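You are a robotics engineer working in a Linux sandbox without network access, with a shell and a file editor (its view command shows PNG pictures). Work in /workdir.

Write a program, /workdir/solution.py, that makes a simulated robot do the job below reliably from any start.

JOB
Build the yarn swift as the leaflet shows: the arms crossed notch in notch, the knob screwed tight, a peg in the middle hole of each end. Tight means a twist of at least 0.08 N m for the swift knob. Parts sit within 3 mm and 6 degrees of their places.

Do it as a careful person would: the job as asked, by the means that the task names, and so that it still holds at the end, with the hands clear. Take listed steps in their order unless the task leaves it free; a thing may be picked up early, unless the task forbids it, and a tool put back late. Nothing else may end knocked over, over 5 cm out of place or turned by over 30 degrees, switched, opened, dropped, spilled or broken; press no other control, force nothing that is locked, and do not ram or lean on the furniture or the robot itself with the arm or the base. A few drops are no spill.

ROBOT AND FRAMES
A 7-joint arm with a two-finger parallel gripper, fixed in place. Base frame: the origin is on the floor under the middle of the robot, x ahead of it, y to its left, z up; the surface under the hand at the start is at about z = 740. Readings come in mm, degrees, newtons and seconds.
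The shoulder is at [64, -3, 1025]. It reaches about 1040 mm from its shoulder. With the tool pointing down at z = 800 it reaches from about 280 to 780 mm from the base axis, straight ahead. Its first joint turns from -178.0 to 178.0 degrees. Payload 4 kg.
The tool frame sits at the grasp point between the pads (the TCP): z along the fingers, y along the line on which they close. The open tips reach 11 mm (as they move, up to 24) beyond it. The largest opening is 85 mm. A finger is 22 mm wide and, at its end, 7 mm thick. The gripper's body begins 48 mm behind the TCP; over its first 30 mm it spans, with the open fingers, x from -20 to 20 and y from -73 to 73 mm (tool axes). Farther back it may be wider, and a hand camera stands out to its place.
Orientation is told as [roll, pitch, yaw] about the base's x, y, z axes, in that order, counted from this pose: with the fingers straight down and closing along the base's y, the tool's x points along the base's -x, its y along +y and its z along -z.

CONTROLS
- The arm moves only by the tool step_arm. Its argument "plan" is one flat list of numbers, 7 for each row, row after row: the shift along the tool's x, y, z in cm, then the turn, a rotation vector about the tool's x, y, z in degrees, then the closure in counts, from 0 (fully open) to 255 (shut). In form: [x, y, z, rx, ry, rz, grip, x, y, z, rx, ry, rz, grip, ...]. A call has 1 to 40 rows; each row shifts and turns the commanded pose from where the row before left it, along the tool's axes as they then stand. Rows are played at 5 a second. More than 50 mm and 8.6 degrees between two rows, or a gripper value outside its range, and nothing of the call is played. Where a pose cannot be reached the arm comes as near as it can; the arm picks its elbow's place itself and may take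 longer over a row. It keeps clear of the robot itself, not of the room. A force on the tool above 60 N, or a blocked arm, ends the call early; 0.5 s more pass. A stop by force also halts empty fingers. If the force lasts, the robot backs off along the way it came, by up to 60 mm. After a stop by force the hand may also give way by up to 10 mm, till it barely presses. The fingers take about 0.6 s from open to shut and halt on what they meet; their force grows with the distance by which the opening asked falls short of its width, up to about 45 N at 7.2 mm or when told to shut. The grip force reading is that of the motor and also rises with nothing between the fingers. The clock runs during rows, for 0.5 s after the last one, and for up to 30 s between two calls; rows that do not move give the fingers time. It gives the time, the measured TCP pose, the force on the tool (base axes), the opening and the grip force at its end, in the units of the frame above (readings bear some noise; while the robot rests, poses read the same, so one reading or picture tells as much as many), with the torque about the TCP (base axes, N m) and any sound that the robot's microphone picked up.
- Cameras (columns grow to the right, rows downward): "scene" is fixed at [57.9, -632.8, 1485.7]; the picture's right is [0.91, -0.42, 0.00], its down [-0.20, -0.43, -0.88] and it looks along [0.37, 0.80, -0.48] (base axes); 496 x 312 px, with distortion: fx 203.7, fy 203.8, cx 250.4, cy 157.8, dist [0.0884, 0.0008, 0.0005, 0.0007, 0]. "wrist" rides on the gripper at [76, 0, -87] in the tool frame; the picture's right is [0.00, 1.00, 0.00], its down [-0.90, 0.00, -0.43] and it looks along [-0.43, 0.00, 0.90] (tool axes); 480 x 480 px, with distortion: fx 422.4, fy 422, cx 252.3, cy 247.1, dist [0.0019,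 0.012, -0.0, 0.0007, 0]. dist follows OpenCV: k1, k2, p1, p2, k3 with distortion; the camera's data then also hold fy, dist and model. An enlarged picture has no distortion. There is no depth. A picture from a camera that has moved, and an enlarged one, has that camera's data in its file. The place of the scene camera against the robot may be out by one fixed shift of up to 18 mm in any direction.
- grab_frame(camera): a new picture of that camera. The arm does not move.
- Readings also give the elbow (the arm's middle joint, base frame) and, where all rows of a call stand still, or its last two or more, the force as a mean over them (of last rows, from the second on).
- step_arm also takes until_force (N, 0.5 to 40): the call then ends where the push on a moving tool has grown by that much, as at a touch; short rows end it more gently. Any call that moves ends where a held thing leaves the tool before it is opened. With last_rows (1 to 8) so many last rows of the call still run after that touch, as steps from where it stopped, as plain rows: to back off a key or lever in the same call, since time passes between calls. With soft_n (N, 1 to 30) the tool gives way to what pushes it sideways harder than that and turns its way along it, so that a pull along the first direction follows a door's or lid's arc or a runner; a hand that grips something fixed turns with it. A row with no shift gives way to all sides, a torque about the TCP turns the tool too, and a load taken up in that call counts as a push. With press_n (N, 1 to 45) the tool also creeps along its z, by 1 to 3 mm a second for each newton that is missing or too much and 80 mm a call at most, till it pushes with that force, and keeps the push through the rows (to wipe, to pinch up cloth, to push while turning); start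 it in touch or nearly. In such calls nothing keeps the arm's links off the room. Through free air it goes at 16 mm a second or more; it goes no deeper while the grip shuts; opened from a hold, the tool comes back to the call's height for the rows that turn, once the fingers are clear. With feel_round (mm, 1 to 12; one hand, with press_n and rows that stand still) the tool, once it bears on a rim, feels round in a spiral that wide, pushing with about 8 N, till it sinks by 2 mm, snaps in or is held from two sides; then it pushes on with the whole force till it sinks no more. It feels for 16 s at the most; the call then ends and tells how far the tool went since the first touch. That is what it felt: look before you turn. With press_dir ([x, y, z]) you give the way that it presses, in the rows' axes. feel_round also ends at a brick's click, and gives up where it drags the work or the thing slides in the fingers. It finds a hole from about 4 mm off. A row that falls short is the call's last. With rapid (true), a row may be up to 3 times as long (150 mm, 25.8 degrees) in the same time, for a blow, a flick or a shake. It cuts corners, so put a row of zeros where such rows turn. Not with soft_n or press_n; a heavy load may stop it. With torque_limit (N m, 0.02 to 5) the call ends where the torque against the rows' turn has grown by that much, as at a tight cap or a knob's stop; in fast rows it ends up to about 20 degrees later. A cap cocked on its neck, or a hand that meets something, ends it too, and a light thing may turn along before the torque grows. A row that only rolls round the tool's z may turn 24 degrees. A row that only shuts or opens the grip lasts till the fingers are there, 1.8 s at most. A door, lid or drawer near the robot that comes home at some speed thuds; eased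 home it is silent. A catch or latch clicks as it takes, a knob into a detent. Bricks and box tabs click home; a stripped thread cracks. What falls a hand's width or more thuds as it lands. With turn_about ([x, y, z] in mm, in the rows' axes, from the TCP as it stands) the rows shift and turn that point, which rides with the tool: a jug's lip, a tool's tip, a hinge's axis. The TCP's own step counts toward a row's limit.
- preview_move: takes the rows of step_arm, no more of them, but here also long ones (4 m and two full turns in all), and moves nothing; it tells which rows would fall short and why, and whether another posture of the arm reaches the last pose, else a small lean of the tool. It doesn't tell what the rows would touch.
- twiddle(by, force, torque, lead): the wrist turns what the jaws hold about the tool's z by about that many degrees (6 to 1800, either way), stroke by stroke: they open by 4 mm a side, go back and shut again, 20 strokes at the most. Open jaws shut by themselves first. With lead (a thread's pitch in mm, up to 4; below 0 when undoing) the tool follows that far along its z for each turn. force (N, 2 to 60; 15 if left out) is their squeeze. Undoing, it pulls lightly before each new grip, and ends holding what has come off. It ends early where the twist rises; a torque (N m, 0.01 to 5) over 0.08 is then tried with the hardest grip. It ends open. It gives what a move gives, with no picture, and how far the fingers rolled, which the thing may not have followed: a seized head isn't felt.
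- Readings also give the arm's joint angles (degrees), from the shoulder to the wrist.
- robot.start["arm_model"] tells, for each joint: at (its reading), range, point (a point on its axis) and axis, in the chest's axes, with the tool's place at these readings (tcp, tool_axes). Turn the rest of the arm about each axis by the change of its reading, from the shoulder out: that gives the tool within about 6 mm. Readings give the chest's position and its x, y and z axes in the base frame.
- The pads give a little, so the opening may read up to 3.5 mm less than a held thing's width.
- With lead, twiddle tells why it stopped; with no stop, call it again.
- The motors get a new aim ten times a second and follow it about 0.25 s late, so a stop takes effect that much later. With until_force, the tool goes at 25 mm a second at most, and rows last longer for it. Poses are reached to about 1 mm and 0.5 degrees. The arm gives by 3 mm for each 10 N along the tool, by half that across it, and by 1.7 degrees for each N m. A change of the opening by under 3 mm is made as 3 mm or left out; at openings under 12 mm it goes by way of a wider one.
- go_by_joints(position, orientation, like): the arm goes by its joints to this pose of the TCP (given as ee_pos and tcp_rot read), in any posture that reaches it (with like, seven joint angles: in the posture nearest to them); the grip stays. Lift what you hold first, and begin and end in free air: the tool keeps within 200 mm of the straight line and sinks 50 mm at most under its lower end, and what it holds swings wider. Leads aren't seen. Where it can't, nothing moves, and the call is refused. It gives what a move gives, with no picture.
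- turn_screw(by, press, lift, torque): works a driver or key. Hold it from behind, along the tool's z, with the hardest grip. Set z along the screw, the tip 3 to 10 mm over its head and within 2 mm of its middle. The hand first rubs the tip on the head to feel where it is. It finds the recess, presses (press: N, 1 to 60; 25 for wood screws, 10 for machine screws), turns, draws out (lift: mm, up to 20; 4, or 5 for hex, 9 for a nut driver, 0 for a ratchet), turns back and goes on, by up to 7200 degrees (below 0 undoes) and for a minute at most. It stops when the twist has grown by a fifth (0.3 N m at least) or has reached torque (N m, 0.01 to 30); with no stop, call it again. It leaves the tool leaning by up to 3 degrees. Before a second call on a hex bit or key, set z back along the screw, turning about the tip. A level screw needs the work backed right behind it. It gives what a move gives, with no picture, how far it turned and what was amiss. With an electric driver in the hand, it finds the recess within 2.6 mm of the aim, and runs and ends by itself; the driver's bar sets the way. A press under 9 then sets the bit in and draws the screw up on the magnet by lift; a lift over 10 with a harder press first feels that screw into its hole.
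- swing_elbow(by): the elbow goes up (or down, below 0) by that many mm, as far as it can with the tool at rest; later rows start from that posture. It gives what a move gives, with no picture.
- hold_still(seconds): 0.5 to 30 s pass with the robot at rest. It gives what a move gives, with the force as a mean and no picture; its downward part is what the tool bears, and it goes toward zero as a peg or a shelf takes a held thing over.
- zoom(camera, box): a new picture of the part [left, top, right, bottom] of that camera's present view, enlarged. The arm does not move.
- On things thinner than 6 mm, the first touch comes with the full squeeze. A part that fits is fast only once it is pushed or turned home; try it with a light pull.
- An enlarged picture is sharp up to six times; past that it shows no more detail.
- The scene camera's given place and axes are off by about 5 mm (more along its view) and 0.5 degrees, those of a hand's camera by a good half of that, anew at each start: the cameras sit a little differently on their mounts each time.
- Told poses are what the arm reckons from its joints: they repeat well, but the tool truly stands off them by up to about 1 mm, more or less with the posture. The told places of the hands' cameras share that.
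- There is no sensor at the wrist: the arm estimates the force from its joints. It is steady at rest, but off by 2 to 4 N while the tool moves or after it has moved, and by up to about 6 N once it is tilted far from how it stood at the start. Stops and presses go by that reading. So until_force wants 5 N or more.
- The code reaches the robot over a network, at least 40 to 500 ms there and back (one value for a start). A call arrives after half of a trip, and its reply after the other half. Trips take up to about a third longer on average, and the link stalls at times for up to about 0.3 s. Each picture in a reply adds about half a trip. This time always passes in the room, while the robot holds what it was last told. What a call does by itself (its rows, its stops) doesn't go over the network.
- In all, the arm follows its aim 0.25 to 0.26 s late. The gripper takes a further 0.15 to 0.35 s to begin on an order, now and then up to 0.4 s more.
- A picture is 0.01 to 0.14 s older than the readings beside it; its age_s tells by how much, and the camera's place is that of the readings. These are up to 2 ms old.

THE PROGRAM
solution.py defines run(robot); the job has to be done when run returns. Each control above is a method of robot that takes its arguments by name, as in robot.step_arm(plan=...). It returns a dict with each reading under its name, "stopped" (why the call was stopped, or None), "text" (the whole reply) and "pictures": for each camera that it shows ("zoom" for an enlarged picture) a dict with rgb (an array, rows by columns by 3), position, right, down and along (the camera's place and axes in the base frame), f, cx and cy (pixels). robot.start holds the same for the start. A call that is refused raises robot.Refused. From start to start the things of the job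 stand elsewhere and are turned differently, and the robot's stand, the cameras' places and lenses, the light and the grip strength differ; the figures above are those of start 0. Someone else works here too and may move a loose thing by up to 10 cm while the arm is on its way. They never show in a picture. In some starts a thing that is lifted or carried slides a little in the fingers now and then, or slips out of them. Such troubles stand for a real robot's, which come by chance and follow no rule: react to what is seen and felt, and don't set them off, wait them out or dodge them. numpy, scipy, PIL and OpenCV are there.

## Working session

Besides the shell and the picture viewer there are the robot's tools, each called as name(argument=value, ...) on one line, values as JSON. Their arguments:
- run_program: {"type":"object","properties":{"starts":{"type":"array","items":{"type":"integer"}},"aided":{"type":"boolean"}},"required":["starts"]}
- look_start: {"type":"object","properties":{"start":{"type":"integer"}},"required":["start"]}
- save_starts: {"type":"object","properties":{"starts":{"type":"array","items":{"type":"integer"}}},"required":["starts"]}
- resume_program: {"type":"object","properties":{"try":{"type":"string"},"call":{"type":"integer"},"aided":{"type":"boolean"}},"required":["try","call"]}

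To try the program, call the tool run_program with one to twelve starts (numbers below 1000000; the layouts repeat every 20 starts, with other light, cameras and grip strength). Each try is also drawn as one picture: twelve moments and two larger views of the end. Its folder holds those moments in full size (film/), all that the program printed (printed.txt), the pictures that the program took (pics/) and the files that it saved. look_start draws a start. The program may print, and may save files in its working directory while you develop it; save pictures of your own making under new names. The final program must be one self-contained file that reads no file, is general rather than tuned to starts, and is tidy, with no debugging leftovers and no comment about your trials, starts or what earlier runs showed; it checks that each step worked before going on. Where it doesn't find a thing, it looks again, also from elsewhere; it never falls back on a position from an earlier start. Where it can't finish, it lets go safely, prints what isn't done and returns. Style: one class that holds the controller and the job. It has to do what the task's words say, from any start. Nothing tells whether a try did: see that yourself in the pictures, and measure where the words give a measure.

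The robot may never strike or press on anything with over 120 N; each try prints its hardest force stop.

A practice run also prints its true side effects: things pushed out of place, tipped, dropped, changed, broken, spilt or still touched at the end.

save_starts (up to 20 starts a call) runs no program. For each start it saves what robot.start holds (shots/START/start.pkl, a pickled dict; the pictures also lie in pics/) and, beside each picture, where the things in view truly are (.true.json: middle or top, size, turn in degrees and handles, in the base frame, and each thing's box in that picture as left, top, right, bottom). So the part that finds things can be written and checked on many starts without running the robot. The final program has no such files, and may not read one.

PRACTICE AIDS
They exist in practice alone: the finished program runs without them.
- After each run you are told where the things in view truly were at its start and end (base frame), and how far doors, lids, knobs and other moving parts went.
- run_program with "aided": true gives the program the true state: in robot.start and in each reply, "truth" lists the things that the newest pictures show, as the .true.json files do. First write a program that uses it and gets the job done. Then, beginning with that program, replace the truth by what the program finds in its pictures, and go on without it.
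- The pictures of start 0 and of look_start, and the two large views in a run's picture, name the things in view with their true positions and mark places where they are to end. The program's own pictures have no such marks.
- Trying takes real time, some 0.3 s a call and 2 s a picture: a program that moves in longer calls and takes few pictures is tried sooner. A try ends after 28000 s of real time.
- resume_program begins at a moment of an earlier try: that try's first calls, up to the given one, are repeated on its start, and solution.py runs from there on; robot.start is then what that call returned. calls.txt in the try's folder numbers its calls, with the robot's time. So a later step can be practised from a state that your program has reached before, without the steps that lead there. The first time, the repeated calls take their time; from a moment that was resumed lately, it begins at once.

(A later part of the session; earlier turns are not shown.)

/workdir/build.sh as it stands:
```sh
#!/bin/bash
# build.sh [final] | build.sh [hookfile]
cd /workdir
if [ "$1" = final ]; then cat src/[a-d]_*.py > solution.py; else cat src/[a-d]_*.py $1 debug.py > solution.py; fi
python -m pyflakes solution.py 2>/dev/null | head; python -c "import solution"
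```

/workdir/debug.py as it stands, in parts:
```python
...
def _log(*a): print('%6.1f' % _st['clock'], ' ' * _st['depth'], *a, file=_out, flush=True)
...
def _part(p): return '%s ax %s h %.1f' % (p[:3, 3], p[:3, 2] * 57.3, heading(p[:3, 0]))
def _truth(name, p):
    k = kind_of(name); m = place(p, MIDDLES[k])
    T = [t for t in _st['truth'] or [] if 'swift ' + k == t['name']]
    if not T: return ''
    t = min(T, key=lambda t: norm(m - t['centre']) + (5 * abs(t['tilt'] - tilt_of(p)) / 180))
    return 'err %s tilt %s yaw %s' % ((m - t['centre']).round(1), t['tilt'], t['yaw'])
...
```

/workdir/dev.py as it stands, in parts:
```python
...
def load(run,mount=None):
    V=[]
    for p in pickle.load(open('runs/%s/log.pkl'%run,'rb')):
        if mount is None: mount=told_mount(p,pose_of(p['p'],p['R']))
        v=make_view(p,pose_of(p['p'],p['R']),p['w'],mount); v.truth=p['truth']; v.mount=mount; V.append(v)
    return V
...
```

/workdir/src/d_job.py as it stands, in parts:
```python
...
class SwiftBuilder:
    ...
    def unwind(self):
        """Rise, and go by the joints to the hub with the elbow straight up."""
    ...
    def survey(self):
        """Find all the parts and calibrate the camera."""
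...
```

run_program(starts=[209,210,211,212,213,214])

```text
start 209: the program ran to its end; ended at 799 s after 408 calls; force stops 0; side effects: none; picture: runs/074_start209/film.png
truly, at the start (base frame, mm): swift arm middle [431.0, 233.0, 758.0], turned -45.0 degrees; swift arm middle [471.0, 273.0, 758.0], turned -45.0 degrees; swift peg middle [331.0, 480.0, 802.0], turned -45.0 degrees; swift peg middle [289.0, 523.0, 802.0], turned -45.0 degrees; swift peg middle [381.0, 530.0, 802.0], turned -45.0 degrees; swift peg middle [338.0, 572.0, 802.0], turned -45.0 degrees; swift knob middle [754.0, 193.0, 762.0], turned -80.0 degrees
truly, at the end (base frame, mm): swift arm middle [551.0, 353.0, 798.0], turned -45.0 degrees; swift arm middle [551.0, 353.0, 798.0], turned 45.0 degrees; swift peg middle [445.0, 248.0, 845.0], turned -166.0 degrees; swift peg middle [656.0, 247.0, 845.0], turned -60.0 degrees; swift peg middle [657.0, 460.0, 845.0], turned -76.0 degrees; swift peg middle [445.0, 459.0, 845.0], turned -59.0 degrees; swift knob middle [551.0, 353.0, 822.0], turned -29.0 degrees; swift foot middle [551.0, 353.0, 785.0], turned -45.0 degrees; yarn swift project board middle [526.0, 328.0, 752.0], turned -45.0 degrees
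The swift is built.

start 210: the program ran to its end; ended at 893 s after 449 calls; force stops 0; side effects: none; picture: runs/074_start210/film.png
truly, at the start (base frame, mm): swift arm middle [395.0, 127.0, 758.0], turned -45.0 degrees; swift arm middle [436.0, 167.0, 758.0], turned -45.0 degrees; swift peg middle [296.0, 374.0, 802.0], turned -45.0 degrees; swift peg middle [254.0, 417.0, 802.0], turned -45.0 degrees; swift peg middle [346.0, 424.0, 802.0], turned -45.0 degrees; swift peg middle [303.0, 466.0, 802.0], turned -45.0 degrees; swift knob middle [646.0, 65.0, 762.0], turned -87.0 degrees
truly, at the end (base frame, mm): swift arm middle [516.0, 248.0, 798.0], turned -45.0 degrees; swift arm middle [516.0, 248.0, 798.0], turned 45.0 degrees; swift peg middle [410.0, 142.0, 845.0], turned -74.0 degrees; swift peg middle [622.0, 141.0, 845.0], turned -164.0 degrees; swift peg middle [622.0, 354.0, 845.0], turned -165.0 degrees; swift peg middle [410.0, 354.0, 845.0], turned -60.0 degrees; swift knob middle [516.0, 247.0, 822.0], turned -28.0 degrees; swift foot middle [516.0, 247.0, 785.0], turned -45.0 degrees; yarn swift project board middle [491.0, 222.0, 752.0], turned -45.0 degrees; yarn swift leaflet middle [640.0, 518.0, 873.0], turned -36.0 degrees
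The swift is built.

start 211: the program ran to its end; ended at 711 s after 395 calls; force stops 0; side effects: none; picture: runs/074_start211/film.png
truly, at the start (base frame, mm): swift arm middle [466.0, 197.0, 758.0], turned -45.0 degrees; swift arm middle [506.0, 238.0, 758.0], turned -45.0 degrees; swift peg middle [367.0, 445.0, 802.0], turned -45.0 degrees; swift peg middle [324.0, 487.0, 802.0], turned -45.0 degrees; swift peg middle [416.0, 494.0, 802.0], turned -45.0 degrees; swift peg middle [374.0, 537.0, 802.0], turned -45.0 degrees; swift knob middle [726.0, 93.0, 762.0], turned 144.0 degrees; yarn swift project board middle [561.0, 293.0, 752.0], turned -45.0 degrees; swift foot middle [586.0, 318.0, 785.0], turned -45.0 degrees
truly, at the end (base frame, mm): swift arm middle [586.0, 318.0, 798.0], turned -44.0 degrees; swift arm middle [586.0, 319.0, 798.0], turned 45.0 degrees; swift peg middle [481.0, 212.0, 845.0], turned -167.0 degrees; swift peg middle [479.0, 423.0, 845.0], turned -58.0 degrees; swift peg middle [692.0, 425.0, 845.0], turned -76.0 degrees; swift peg middle [693.0, 213.0, 845.0], turned -59.0 degrees; swift knob middle [586.0, 318.0, 822.0], turned -167.0 degrees; yarn swift project board middle [561.0, 293.0, 752.0], turned -45.0 degrees; swift foot middle [586.0, 318.0, 785.0], turned -45.0 degrees
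The swift is built.

start 212: the program ran to its end; ended at 990 s after 453 calls; force stops 0; side effects: none; picture: runs/074_start212/film.png
truly, at the start (base frame, mm): swift arm middle [395.0, 197.0, 758.0], turned -45.0 degrees; swift arm middle [435.0, 238.0, 758.0], turned -45.0 degrees; swift peg middle [296.0, 445.0, 802.0], turned -45.0 degrees; swift peg middle [254.0, 487.0, 802.0], turned -45.0 degrees; swift peg middle [346.0, 494.0, 802.0], turned -45.0 degrees; swift peg middle [303.0, 537.0, 802.0], turned -45.0 degrees; swift knob middle [734.0, 181.0, 762.0], turned -26.0 degrees; swift foot middle [515.0, 318.0, 785.0], turned -45.0 degrees; yarn swift project board middle [491.0, 293.0, 752.0], turned -45.0 degrees; yarn swift leaflet middle [805.0, 439.0, 873.0], turned -44.0 degrees
truly, at the end (base frame, mm): swift arm middle [515.0, 318.0, 798.0], turned -46.0 degrees; swift arm middle [515.0, 318.0, 798.0], turned 45.0 degrees; swift peg middle [620.0, 211.0, 845.0], turned 17.0 degrees; swift peg middle [410.0, 425.0, 845.0], turned -76.0 degrees; swift peg middle [622.0, 424.0, 845.0], turned -76.0 degrees; swift peg middle [409.0, 212.0, 845.0], turned -149.0 degrees; swift knob middle [515.0, 318.0, 822.0], turned 23.0 degrees; swift foot middle [515.0, 318.0, 785.0], turned -45.0 degrees; yarn swift project board middle [491.0, 293.0, 752.0], turned -45.0 degrees
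Trying again, as the first peg slipped out of the fingers.
The swift is built.

start 213: the program ran to its end; ended at 709 s after 409 calls; force stops 0; side effects: none; picture: runs/074_start213/film.png
truly, at the start (base frame, mm): swift arm middle [395.0, 197.0, 758.0], turned -45.0 degrees; swift arm middle [435.0, 238.0, 758.0], turned -45.0 degrees; swift peg middle [296.0, 445.0, 802.0], turned -45.0 degrees; swift peg middle [254.0, 487.0, 802.0], turned -45.0 degrees; swift peg middle [346.0, 494.0, 802.0], turned -45.0 degrees; swift peg middle [303.0, 537.0, 802.0], turned -45.0 degrees; swift knob middle [737.0, 160.0, 762.0], turned -155.0 degrees; yarn swift project board middle [491.0, 293.0, 752.0], turned -45.0 degrees; swift foot middle [515.0, 318.0, 785.0], turned -45.0 degrees
truly, at the end (base frame, mm): swift arm middle [516.0, 318.0, 798.0], turned -47.0 degrees; swift arm middle [515.0, 318.0, 798.0], turned 42.0 degrees; swift peg middle [405.0, 217.0, 845.0], turned -62.0 degrees; swift peg middle [618.0, 208.0, 845.0], turned -77.0 degrees; swift peg middle [626.0, 420.0, 845.0], turned -78.0 degrees; swift peg middle [414.0, 428.0, 845.0], turned -60.0 degrees; swift knob middle [515.0, 318.0, 822.0], turned -104.0 degrees; swift foot middle [515.0, 318.0, 785.0], turned -45.0 degrees; yarn swift project board middle [491.0, 293.0, 752.0], turned -45.0 degrees
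The swift is built.

start 214: the program ran to its end; ended at 816 s after 435 calls; force stops 0; side effects: none; picture: runs/074_start214/film.png
truly, at the start (base frame, mm): swift arm middle [474.0, 170.0, 758.0], turned -39.0 degrees; swift arm middle [506.0, 238.0, 758.0], turned -45.0 degrees; swift peg middle [367.0, 445.0, 802.0], turned -45.0 degrees; swift peg middle [324.0, 487.0, 802.0], turned -45.0 degrees; swift peg middle [416.0, 494.0, 802.0], turned -45.0 degrees; swift peg middle [374.0, 537.0, 802.0], turned -45.0 degrees; swift knob middle [831.0, 154.0, 762.0], turned 16.0 degrees; yarn swift project board middle [561.0, 293.0, 752.0], turned -45.0 degrees; swift foot middle [586.0, 318.0, 785.0], turned -45.0 degrees
truly, at the end (base frame, mm): swift arm middle [587.0, 318.0, 798.0], turned -45.0 degrees; swift arm middle [587.0, 318.0, 798.0], turned 45.0 degrees; swift peg middle [481.0, 212.0, 845.0], turned -166.0 degrees; swift peg middle [692.0, 211.0, 845.0], turned -60.0 degrees; swift peg middle [693.0, 424.0, 845.0], turned -76.0 degrees; swift peg middle [481.0, 425.0, 845.0], turned -59.0 degrees; swift knob middle [586.0, 318.0, 822.0], turned 66.0 degrees; yarn swift project board middle [561.0, 293.0, 752.0], turned -45.0 degrees; swift foot middle [586.0, 318.0, 785.0], turned -45.0 degrees
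The swift is built.
```

```bash
cd /workdir; cp solution.py final_074.py; ls runs/074_start212 | head; cat runs/074_start212/printed.txt; grep -n "twiddle" runs/074_start2*/calls.txt | cut -c1-220 | head -20
```

```text
calls.txt
film
film.png
pics
printed.txt
solution.py
Trying again, as the first peg slipped out of the fingers.
The swift is built.
runs/074_start209/calls.txt:126:126 347.1 s twiddle
runs/074_start209/calls.txt:131:131 411.2 s twiddle
runs/074_start209/calls.txt:134:134 445.7 s twiddle
runs/074_start209/calls.txt:137:137 472.7 s twiddle
runs/074_start210/calls.txt:152:152 382.0 s twiddle
runs/074_start210/calls.txt:159:159 449.2 s twiddle
runs/074_start210/calls.txt:163:163 510.5 s twiddle
runs/074_start210/calls.txt:167:167 540.6 s twiddle
runs/074_start211/calls.txt:113:113 307.2 s twiddle
runs/074_start211/calls.txt:117:117 368.4 s twiddle
runs/074_start211/calls.txt:122:122 426.1 s twiddle
runs/074_start212/calls.txt:118:118 358.6 s twiddle
runs/074_start212/calls.txt:125:125 426.2 s twiddle
runs/074_start212/calls.txt:128:128 461.0 s twiddle
runs/074_start212/calls.txt:131:131 487.4 s twiddle
runs/074_start213/calls.txt:110:110 306.8 s twiddle
runs/074_start213/calls.txt:115:115 369.5 s twiddle
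runs/074_start213/calls.txt:119:119 423.2 s twiddle
runs/074_start214/calls.txt:139:139 380.4 s twiddle
runs/074_start214/calls.txt:146:146 447.7 s twiddle
```

View /workdir/runs/074_start212/film.png

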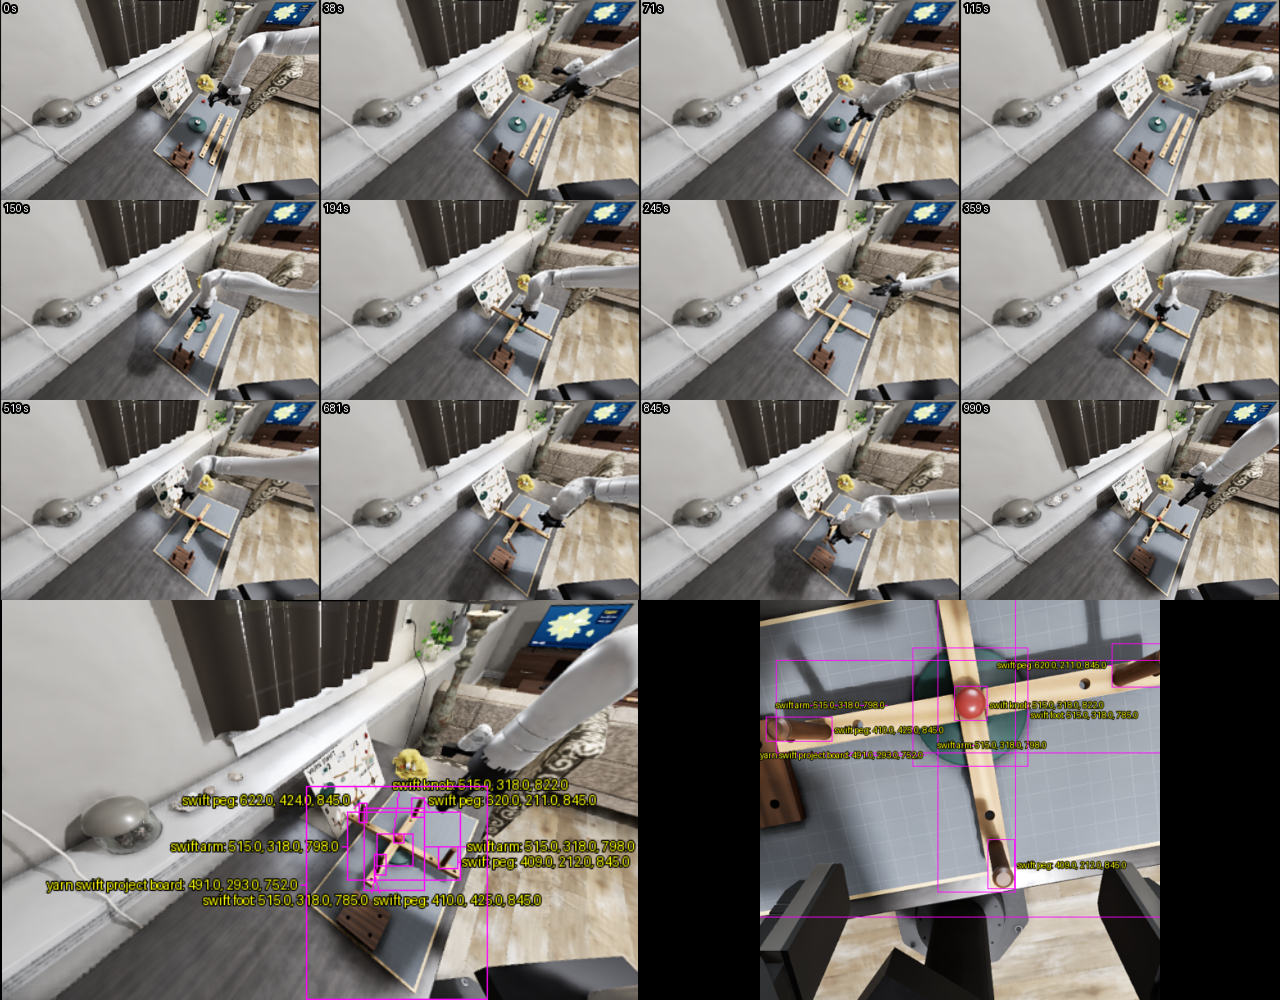

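run_program(starts=[215,216,217,218,219,220])

```text
start 215: the program ran to its end; ended at 1658 s after 353 calls; force stops 0; side effects: swift arm on the floor; picture: runs/075_start215/film.png
truly, at the start (base frame, mm): swift arm middle [360.0, 162.0, 758.0], turned -45.0 degrees; swift arm middle [400.0, 202.0, 758.0], turned -45.0 degrees; swift peg middle [261.0, 410.0, 802.0], turned -45.0 degrees; swift peg middle [218.0, 452.0, 802.0], turned -45.0 degrees; swift peg middle [310.0, 459.0, 802.0], turned -45.0 degrees; swift peg middle [268.0, 501.0, 802.0], turned -45.0 degrees; swift knob middle [684.0, 52.0, 762.0], turned 111.0 degrees; yarn swift project board middle [455.0, 258.0, 752.0], turned -45.0 degrees; swift foot middle [480.0, 282.0, 785.0], turned -45.0 degrees
truly, at the end (base frame, mm): swift arm middle [360.0, 162.0, 758.0], turned -45.0 degrees; swift arm middle [332.0, 20.0, 9.0], turned -48.0 degrees; swift peg middle [261.0, 410.0, 802.0], turned -45.0 degrees; swift peg middle [218.0, 452.0, 802.0], turned -45.0 degrees; swift peg middle [310.0, 459.0, 802.0], turned -45.0 degrees; swift peg middle [268.0, 501.0, 802.0], turned -45.0 degrees; swift knob middle [684.0, 52.0, 762.0], turned 111.0 degrees; swift foot middle [480.0, 282.0, 785.0], turned -45.0 degrees; yarn swift project board middle [455.0, 258.0, 752.0], turned -45.0 degrees; yarn swift leaflet middle [690.0, 530.0, 873.0], turned -42.0 degrees
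Trying again, as the lower arm does not show in the fingers as it should.
Going on, though the upper arm is nowhere to be seen.
Giving up, as the upper arm is nowhere to be seen.
Not done: the lower arm is not on the stud; the upper arm is not on the stud; the knob is not tight; no peg stands in 4 of the middle holes.

start 216: the program ran to its end; ended at 1010 s after 475 calls; force stops 0; side effects: none; picture: runs/075_start216/film.png
truly, at the start (base frame, mm): swift arm middle [501.0, 233.0, 758.0], turned -45.0 degrees; swift arm middle [542.0, 273.0, 758.0], turned -45.0 degrees; swift peg middle [402.0, 480.0, 802.0], turned -45.0 degrees; swift peg middle [360.0, 523.0, 802.0], turned -45.0 degrees; swift peg middle [452.0, 530.0, 802.0], turned -45.0 degrees; swift peg middle [409.0, 572.0, 802.0], turned -45.0 degrees; swift knob middle [817.0, 214.0, 762.0], turned 144.0 degrees; yarn swift project board middle [597.0, 328.0, 752.0], turned -45.0 degrees; swift foot middle [622.0, 353.0, 785.0], turned -45.0 degrees
truly, at the end (base frame, mm): swift arm middle [622.0, 353.0, 798.0], turned -45.0 degrees; swift arm middle [622.0, 353.0, 798.0], turned 45.0 degrees; swift peg middle [516.0, 246.0, 845.0], turned -166.0 degrees; swift peg middle [516.0, 459.0, 845.0], turned -163.0 degrees; swift peg middle [727.0, 460.0, 845.0], turned -75.0 degrees; swift peg middle [728.0, 246.0, 845.0], turned -59.0 degrees; swift knob middle [622.0, 353.0, 822.0], turned 179.0 degrees; yarn swift project board middle [597.0, 328.0, 752.0], turned -45.0 degrees; swift foot middle [622.0, 353.0, 785.0], turned -45.0 degrees
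Trying again, as the first peg slipped out of the fingers.
The swift is built.

start 217: the program ran to its end; ended at 2171 s after 871 calls; force stops 0; side effects: none; picture: runs/075_start217/film.png
truly, at the start (base frame, mm): swift arm middle [431.0, 162.0, 758.0], turned -45.0 degrees; swift arm middle [471.0, 202.0, 758.0], turned -45.0 degrees; swift peg middle [331.0, 410.0, 802.0], turned -45.0 degrees; swift peg middle [289.0, 452.0, 802.0], turned -45.0 degrees; swift peg middle [381.0, 459.0, 802.0], turned -45.0 degrees; swift peg middle [339.0, 501.0, 802.0], turned -45.0 degrees; swift knob middle [793.0, 45.0, 762.0], turned -39.0 degrees; swift foot middle [551.0, 282.0, 785.0], turned -45.0 degrees; yarn swift project board middle [526.0, 258.0, 752.0], turned -45.0 degrees
truly, at the end (base frame, mm): swift arm middle [551.0, 283.0, 798.0], turned -46.0 degrees; swift arm middle [551.0, 283.0, 798.0], turned 44.0 degrees; swift peg middle [444.0, 179.0, 845.0], turned 118.0 degrees; swift peg middle [656.0, 175.0, 845.0], turned -59.0 degrees; swift peg middle [659.0, 388.0, 845.0], turned -78.0 degrees; swift peg middle [446.0, 389.0, 845.0], turned -60.0 degrees; swift knob middle [551.0, 282.0, 822.0], turned 17.0 degrees; swift foot middle [551.0, 282.0, 785.0], turned -45.0 degrees; yarn swift project board middle [526.0, 258.0, 752.0], turned -45.0 degrees
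Trying again, as the lower arm slipped out of the fingers.
Trying again, as the lower arm could not be gripped.
Trying again, as the upper arm does not sit on the stud.
Trying again, as the knob slipped out of the fingers.
The swift is built.

start 218: the program ran to its end; ended at 761 s after 373 calls; force stops 0; side effects: none; picture: runs/075_start218/film.png
truly, at the start (base frame, mm): swift arm middle [395.0, 339.0, 758.0], turned -45.0 degrees; swift arm middle [436.0, 379.0, 758.0], turned -45.0 degrees; swift peg middle [296.0, 586.0, 802.0], turned -45.0 degrees; swift peg middle [254.0, 629.0, 802.0], turned -45.0 degrees; swift peg middle [346.0, 636.0, 802.0], turned -45.0 degrees; swift peg middle [303.0, 678.0, 802.0], turned -45.0 degrees; swift knob middle [684.0, 168.0, 762.0], turned 115.0 degrees; yarn swift project board middle [491.0, 434.0, 752.0], turned -45.0 degrees
truly, at the end (base frame, mm): swift arm middle [516.0, 459.0, 798.0], turned 135.0 degrees; swift arm middle [516.0, 459.0, 798.0], turned -135.0 degrees; swift peg middle [411.0, 353.0, 845.0], turned -166.0 degrees; swift peg middle [410.0, 565.0, 845.0], turned -76.0 degrees; swift peg middle [622.0, 565.0, 845.0], turned -78.0 degrees; swift peg middle [622.0, 353.0, 845.0], turned -76.0 degrees; swift knob middle [516.0, 459.0, 822.0], turned -180.0 degrees; yarn swift project board middle [491.0, 434.0, 752.0], turned -45.0 degrees; swift foot middle [516.0, 459.0, 785.0], turned -45.0 degrees
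The swift is built.

start 219: the program ran to its end; ended at 885 s after 457 calls; force stops 0; side effects: none; picture: runs/075_start219/film.png
truly, at the start (base frame, mm): swift arm middle [431.0, 233.0, 758.0], turned -45.0 degrees; swift arm middle [471.0, 273.0, 758.0], turned -45.0 degrees; swift peg middle [331.0, 480.0, 802.0], turned -45.0 degrees; swift peg middle [289.0, 523.0, 802.0], turned -45.0 degrees; swift peg middle [381.0, 530.0, 802.0], turned -45.0 degrees; swift peg middle [338.0, 572.0, 802.0], turned -45.0 degrees; swift knob middle [629.0, 91.0, 762.0], turned -65.0 degrees
truly, at the end (base frame, mm): swift arm middle [551.0, 353.0, 798.0], turned -45.0 degrees; swift arm middle [550.0, 353.0, 798.0], turned 45.0 degrees; swift peg middle [656.0, 247.0, 845.0], turned 125.0 degrees; swift peg middle [445.0, 460.0, 845.0], turned -59.0 degrees; swift peg middle [657.0, 459.0, 845.0], turned -77.0 degrees; swift peg middle [444.0, 247.0, 845.0], turned -149.0 degrees; swift knob middle [551.0, 353.0, 822.0], turned -13.0 degrees; swift foot middle [551.0, 353.0, 785.0], turned -45.0 degrees; yarn swift project board middle [526.0, 328.0, 752.0], turned -45.0 degrees
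Trying again, as the first peg slipped out of the fingers.
The swift is built.

start 220: the program ran to its end; ended at 822 s after 438 calls; force stops 0; side effects: none; picture: runs/075_start220/film.png
truly, at the start (base frame, mm): swift arm middle [501.0, 162.0, 758.0], turned -45.0 degrees; swift arm middle [542.0, 202.0, 758.0], turned -45.0 degrees; swift peg middle [402.0, 410.0, 802.0], turned -45.0 degrees; swift peg middle [360.0, 452.0, 802.0], turned -45.0 degrees; swift peg middle [452.0, 459.0, 802.0], turned -45.0 degrees; swift peg middle [409.0, 502.0, 802.0], turned -45.0 degrees; swift knob middle [800.0, 159.0, 762.0], turned -144.0 degrees; yarn swift project board middle [597.0, 258.0, 752.0], turned -45.0 degrees; swift foot middle [621.0, 282.0, 785.0], turned -45.0 degrees
truly, at the end (base frame, mm): swift arm middle [621.0, 283.0, 798.0], turned -46.0 degrees; swift arm middle [622.0, 283.0, 798.0], turned 43.0 degrees; swift peg middle [512.0, 181.0, 845.0], turned -169.0 degrees; swift peg middle [726.0, 175.0, 845.0], turned -60.0 degrees; swift peg middle [732.0, 385.0, 845.0], turned -78.0 degrees; swift peg middle [517.0, 391.0, 845.0], turned -59.0 degrees; swift knob middle [621.0, 283.0, 822.0], turned -91.0 degrees; yarn swift project board middle [597.0, 258.0, 752.0], turned -45.0 degrees; swift foot middle [621.0, 283.0, 785.0], turned -45.0 degrees
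The swift is built.
```

```bash
cd /workdir; sed -n 1,110p runs/075_start215/calls.txt | tr '\n' ';' | cut -c1-3500; ls runs/075_start215/pics | head -60 | tr '\n' ' '; ls runs/075_start215/film
```

```text
1 1.0 s step_arm;2 7.7 s go_by_joints;3 9.7 s step_arm;4 9.8 s grab_frame;5 13.2 s step_arm;6 13.2 s grab_frame;7 16.5 s step_arm;8 16.5 s grab_frame;9 29.5 s step_arm;10 29.6 s grab_frame;11 34.1 s step_arm;12 34.2 s grab_frame;13 48.2 s step_arm;14 48.2 s grab_frame;15 51.7 s step_arm;16 51.8 s grab_frame;17 56.4 s step_arm;18 56.5 s grab_frame;19 60.8 s step_arm;20 60.9 s grab_frame;21 65.1 s step_arm;22 65.2 s grab_frame;23 77.5 s step_arm;24 77.6 s grab_frame;25 80.5 s step_arm;26 80.5 s grab_frame;27 84.4 s step_arm;28 84.5 s grab_frame;29 90.7 s step_arm;30 90.8 s grab_frame;31 94.7 s step_arm;32 94.8 s zoom;33 98.1 s step_arm;34 98.2 s zoom;35 100.7 s step_arm;36 107.8 s step_arm;37 107.9 s grab_frame;38 111.4 s step_arm;39 111.5 s grab_frame;40 112.7 s step_arm;41 113.7 s step_arm;42 115.0 s step_arm;43 116.9 s step_arm;44 118.9 s step_arm;45 119.0 s grab_frame;46 124.0 s step_arm;47 124.1 s grab_frame;48 127.8 s step_arm;49 128.8 s step_arm;50 130.0 s step_arm;51 132.8 s step_arm;52 136.7 s go_by_joints;53 138.1 s step_arm;54 140.1 s step_arm;55 140.2 s grab_frame;56 143.0 s step_arm;57 143.1 s grab_frame;58 147.0 s step_arm;59 147.1 s grab_frame;60 151.2 s step_arm;61 151.3 s grab_frame;62 170.9 s step_arm;63 171.0 s grab_frame;64 174.7 s step_arm;65 174.8 s grab_frame;66 183.9 s step_arm;67 184.0 s grab_frame;68 209.6 s step_arm;69 209.9 s grab_frame;70 213.2 s step_arm;71 213.2 s grab_frame;72 220.2 s step_arm;73 220.2 s grab_frame;74 223.5 s step_arm;75 223.6 s grab_frame;76 232.2 s step_arm;77 232.3 s grab_frame;78 235.9 s step_arm;79 236.0 s grab_frame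;80 245.1 s step_arm;81 245.2 s grab_frame;82 268.0 s step_arm;83 268.1 s grab_frame;84 271.3 s step_arm;85 271.4 s grab_frame;86 279.2 s step_arm;87 279.2 s grab_frame;88 283.3 s step_arm;89 283.4 s grab_frame;90 292.9 s step_arm;91 293.0 s grab_frame;92 315.3 s step_arm;93 315.3 s grab_frame;94 318.6 s step_arm;95 318.7 s grab_frame;96 327.2 s step_arm;97 327.3 s grab_frame;98 330.9 s step_arm;99 331.0 s grab_frame;100 340.2 s step_arm;101 340.3 s grab_frame;102 343.1 s step_arm;103 343.2 s grab_frame;104 353.1 s step_arm;105 353.1 s grab_frame;106 377.7 s step_arm;107 377.8 s grab_frame;108 399.8 s step_arm;109 399.9 s grab_frame;110 403.1 s step_arm;
000_scene.json 000_scene.png 000_wrist.json 000_wrist.png 005_wrist.json 005_wrist.png 008_wrist.json 008_wrist.png 010_wrist.json 010_wrist.png 013_wrist.json 013_wrist.png 015_wrist.json 015_wrist.png 018_wrist.json 018_wrist.png 020_wrist.json 020_wrist.png 023_wrist.json 023_wrist.png 025_wrist.json 025_wrist.png 028_wrist.json 028_wrist.png 031_wrist.json 031_wrist.png 033_wrist.json 033_wrist.png 036_wrist.json 036_wrist.png 039_wrist.json 039_wrist.png 041_zoom.json 041_zoom.png 044_zoom.json 044_zoom.png 048_wrist.json 048_wrist.png 050_wrist.json 050_wrist.png 057_wrist.json 057_wrist.png 060_wrist.json 060_wrist.png 070_wrist.json 070_wrist.png 072_wrist.json 072_wrist.png 074_wrist.json 074_wrist.png 077_wrist.json 077_wrist.png 080_wrist.json 080_wrist.png 082_wrist.json 082_wrist.png 085_wrist.json 085_wrist.png 088_wrist.json 088_wrist.png 00_0s.png
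01_48s.png
02_98s.png
03_133s.png
04_224s.png
05_315s.png
06_498s.png
07_642s.png
08_931s.png
09_1174s.png
10_1537s.png
11_1658s.png
```

View /workdir/runs/075_start215/film.png

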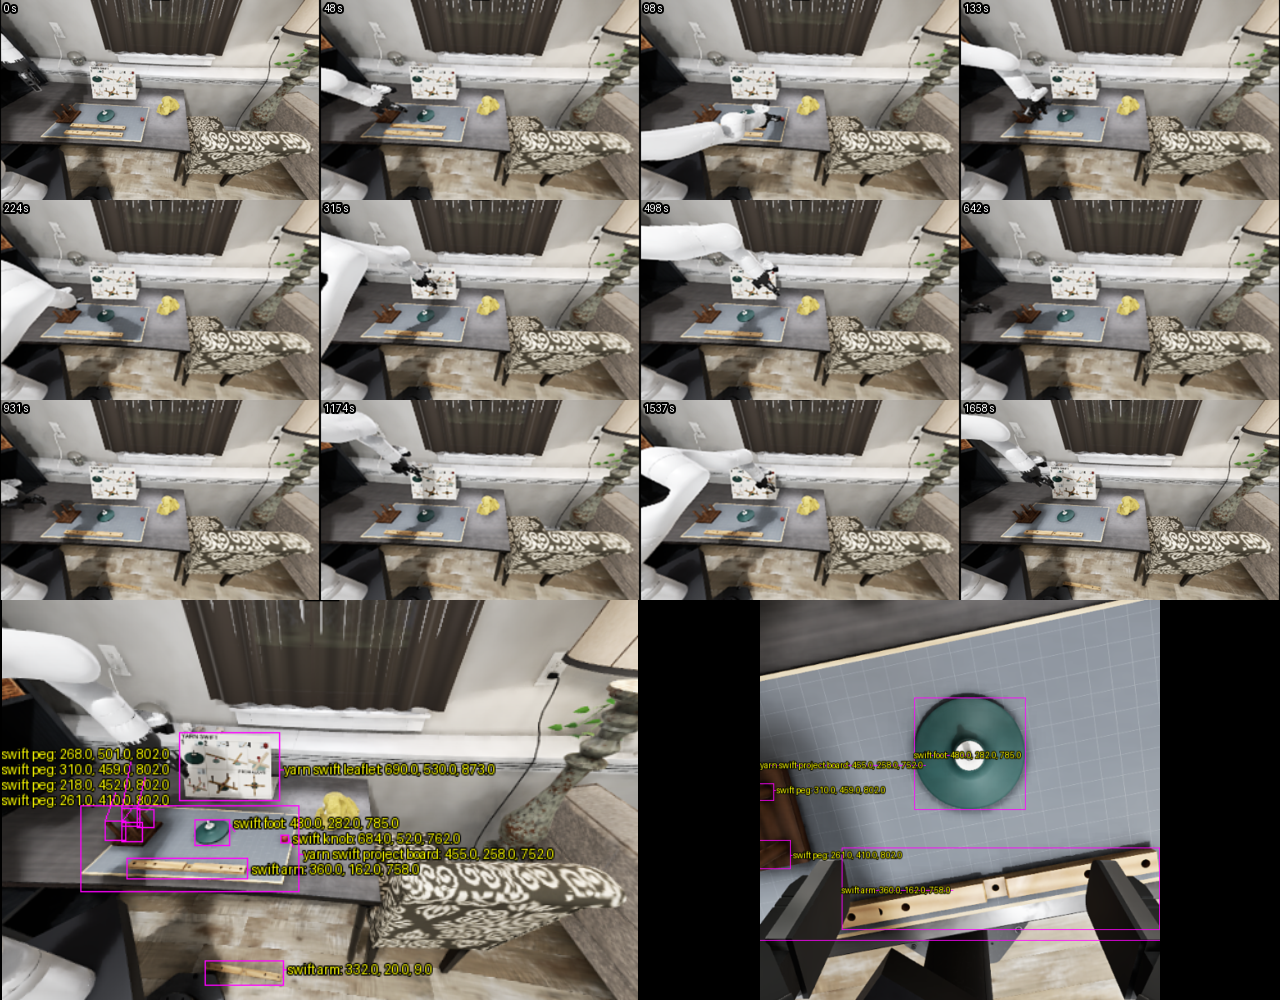

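```bash
cd /workdir; python - <<'EOF'
import cv2, numpy as np, json
d='runs/075_start215/pics/'
names=['018_wrist','023_wrist','048_wrist','050_wrist','057_wrist','060_wrist','070_wrist','072_wrist']
ims=[]
for n in names:
    im=cv2.imread(d+n+'.png'); cv2.putText(im,n,(5,20),0,0.7,(0,255,255),2); ims.append(im)
    j=json.load(open(d+n+'.json')); print(n, j.get('position'), j.get('along'))
cv2.imwrite('v/a215.png', np.vstack([np.hstack(ims[:4]),np.hstack(ims[4:])]))
EOF
```

```text
018_wrist [385.5, 218.3, 1081.8] [-0.0069, -0.0066, -1.0]
023_wrist [375.6, 368.2, 1015.0] [0.1808, -0.3858, -0.9047]
048_wrist [407.7, 195.8, 931.5] [-0.3053, 0.3012, -0.9034]
050_wrist [406.9, 196.8, 866.9] [-0.3045, 0.3012, -0.9036]
057_wrist [407.2, 196.7, 886.0] [-0.3064, 0.3032, -0.9023]
060_wrist [416.8, 87.5, 896.6] [-0.3031, 0.3008, -0.9043]
070_wrist [481.2, 285.8, 1155.5] [-0.0071, -0.0034, -1.0]
072_wrist [359.5, 406.0, 1155.0] [-0.002, -0.0091, -1.0]
```

View /workdir/v/a215.png

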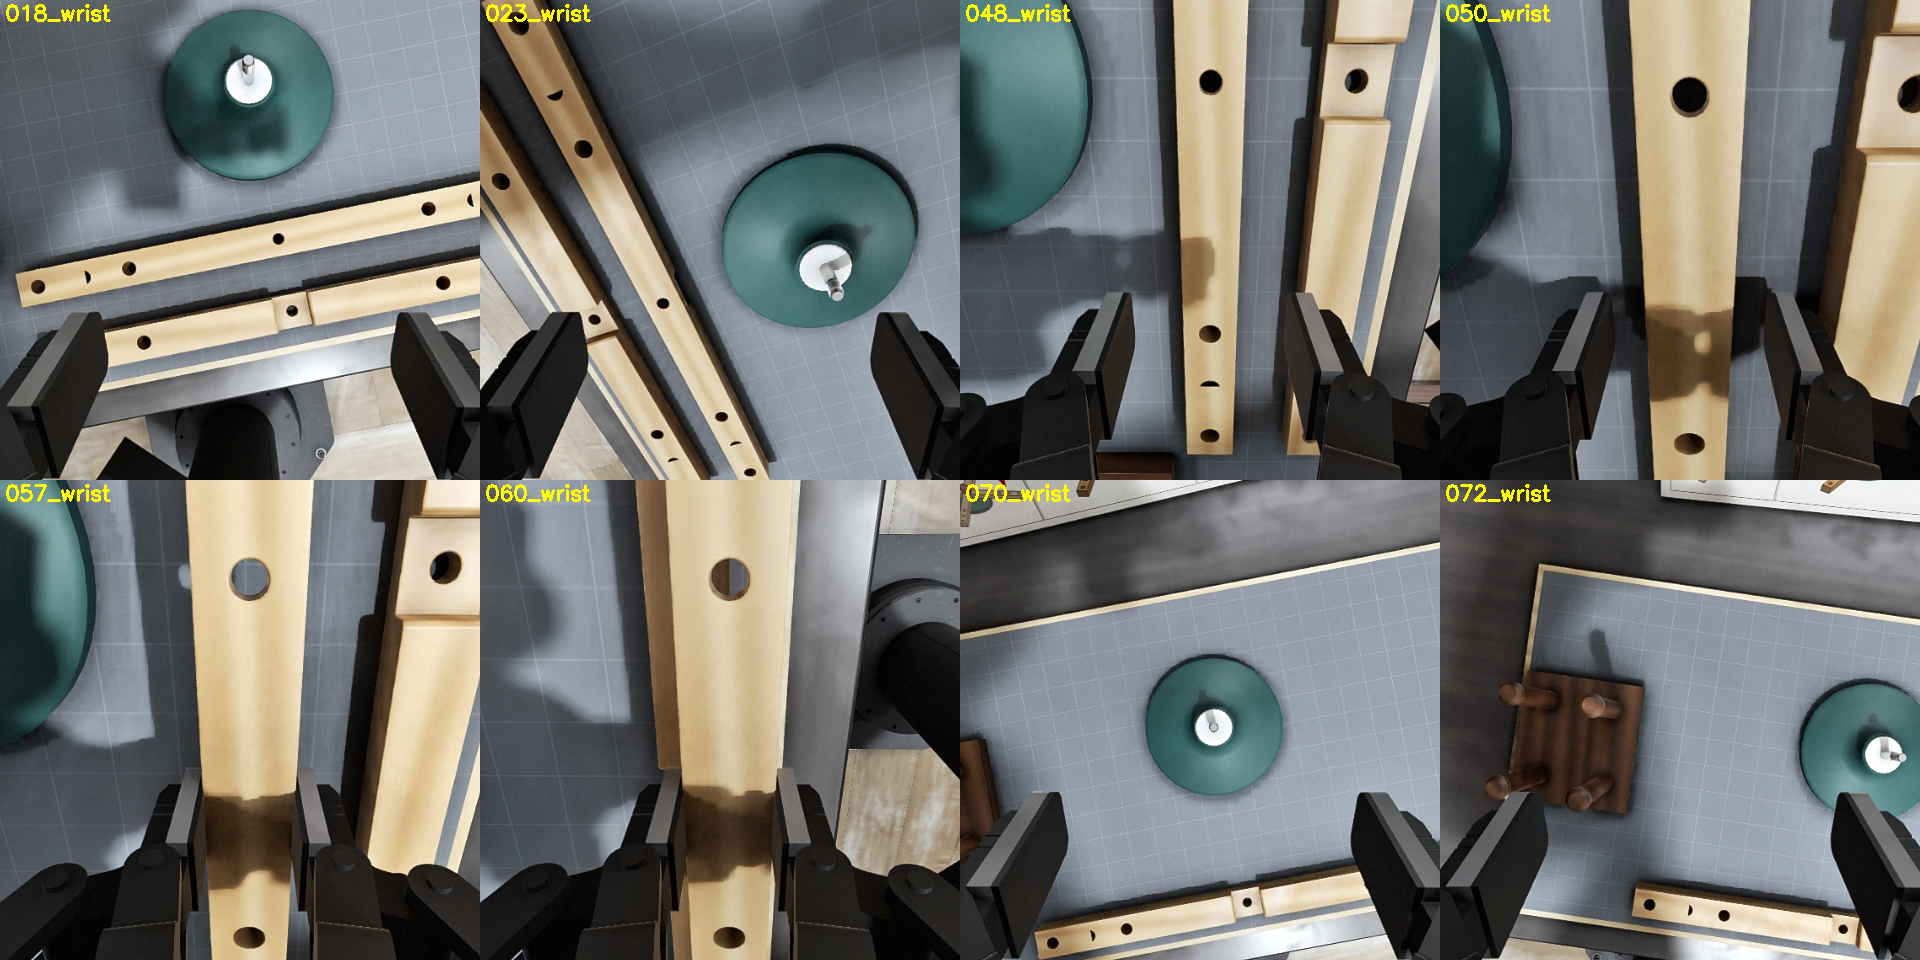

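```bash
cd /workdir; cat > h_survey.py <<'EOF'
LIMIT = 600
def HOOK(b):
    b.unwind(); b.survey()
    for n, p in b.parts.items(): _log('PART', n, _part(p), _truth(n, p))
    return True
EOF
./build.sh h_survey.py
```

```text
(no output)
```

run_program(starts=[215], aided=true)

```text
start 215: the program ran to its end; ended at 93 s after 34 calls; force stops 0; side effects: none; picture: runs/076_start215/film.png
truly, at the start (base frame, mm): swift arm middle [360.0, 162.0, 758.0], turned -45.0 degrees; swift arm middle [400.0, 202.0, 758.0], turned -45.0 degrees; swift peg middle [261.0, 410.0, 802.0], turned -45.0 degrees; swift peg middle [218.0, 452.0, 802.0], turned -45.0 degrees; swift peg middle [310.0, 459.0, 802.0], turned -45.0 degrees; swift peg middle [268.0, 501.0, 802.0], turned -45.0 degrees; swift knob middle [684.0, 52.0, 762.0], turned 111.0 degrees; yarn swift project board middle [455.0, 258.0, 752.0], turned -45.0 degrees; swift foot middle [480.0, 282.0, 785.0], turned -45.0 degrees
truly, at the end (base frame, mm): swift arm middle [360.0, 162.0, 758.0], turned -45.0 degrees; swift arm middle [400.0, 202.0, 758.0], turned -45.0 degrees; swift peg middle [261.0, 410.0, 802.0], turned -45.0 degrees; swift peg middle [218.0, 452.0, 802.0], turned -45.0 degrees; swift peg middle [310.0, 459.0, 802.0], turned -45.0 degrees; swift peg middle [268.0, 501.0, 802.0], turned -45.0 degrees; swift knob middle [684.0, 52.0, 762.0], turned 111.0 degrees; swift foot middle [480.0, 282.0, 785.0], turned -45.0 degrees; yarn swift project board middle [455.0, 258.0, 752.0], turned -45.0 degrees; yellow rainbow t-shirt middle [950.0, 32.0, 773.0], its own corners (two of the hem, then the upper outer ends) [[905.0, -16.0, 741.0], [946.0, 22.0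, 741.0], [1039.0, -17.0, 741.0], [854.0, 46.0, 746.0]], the middle of its top edge [1012.0, 87.0, 742.0], 20% lying open
```

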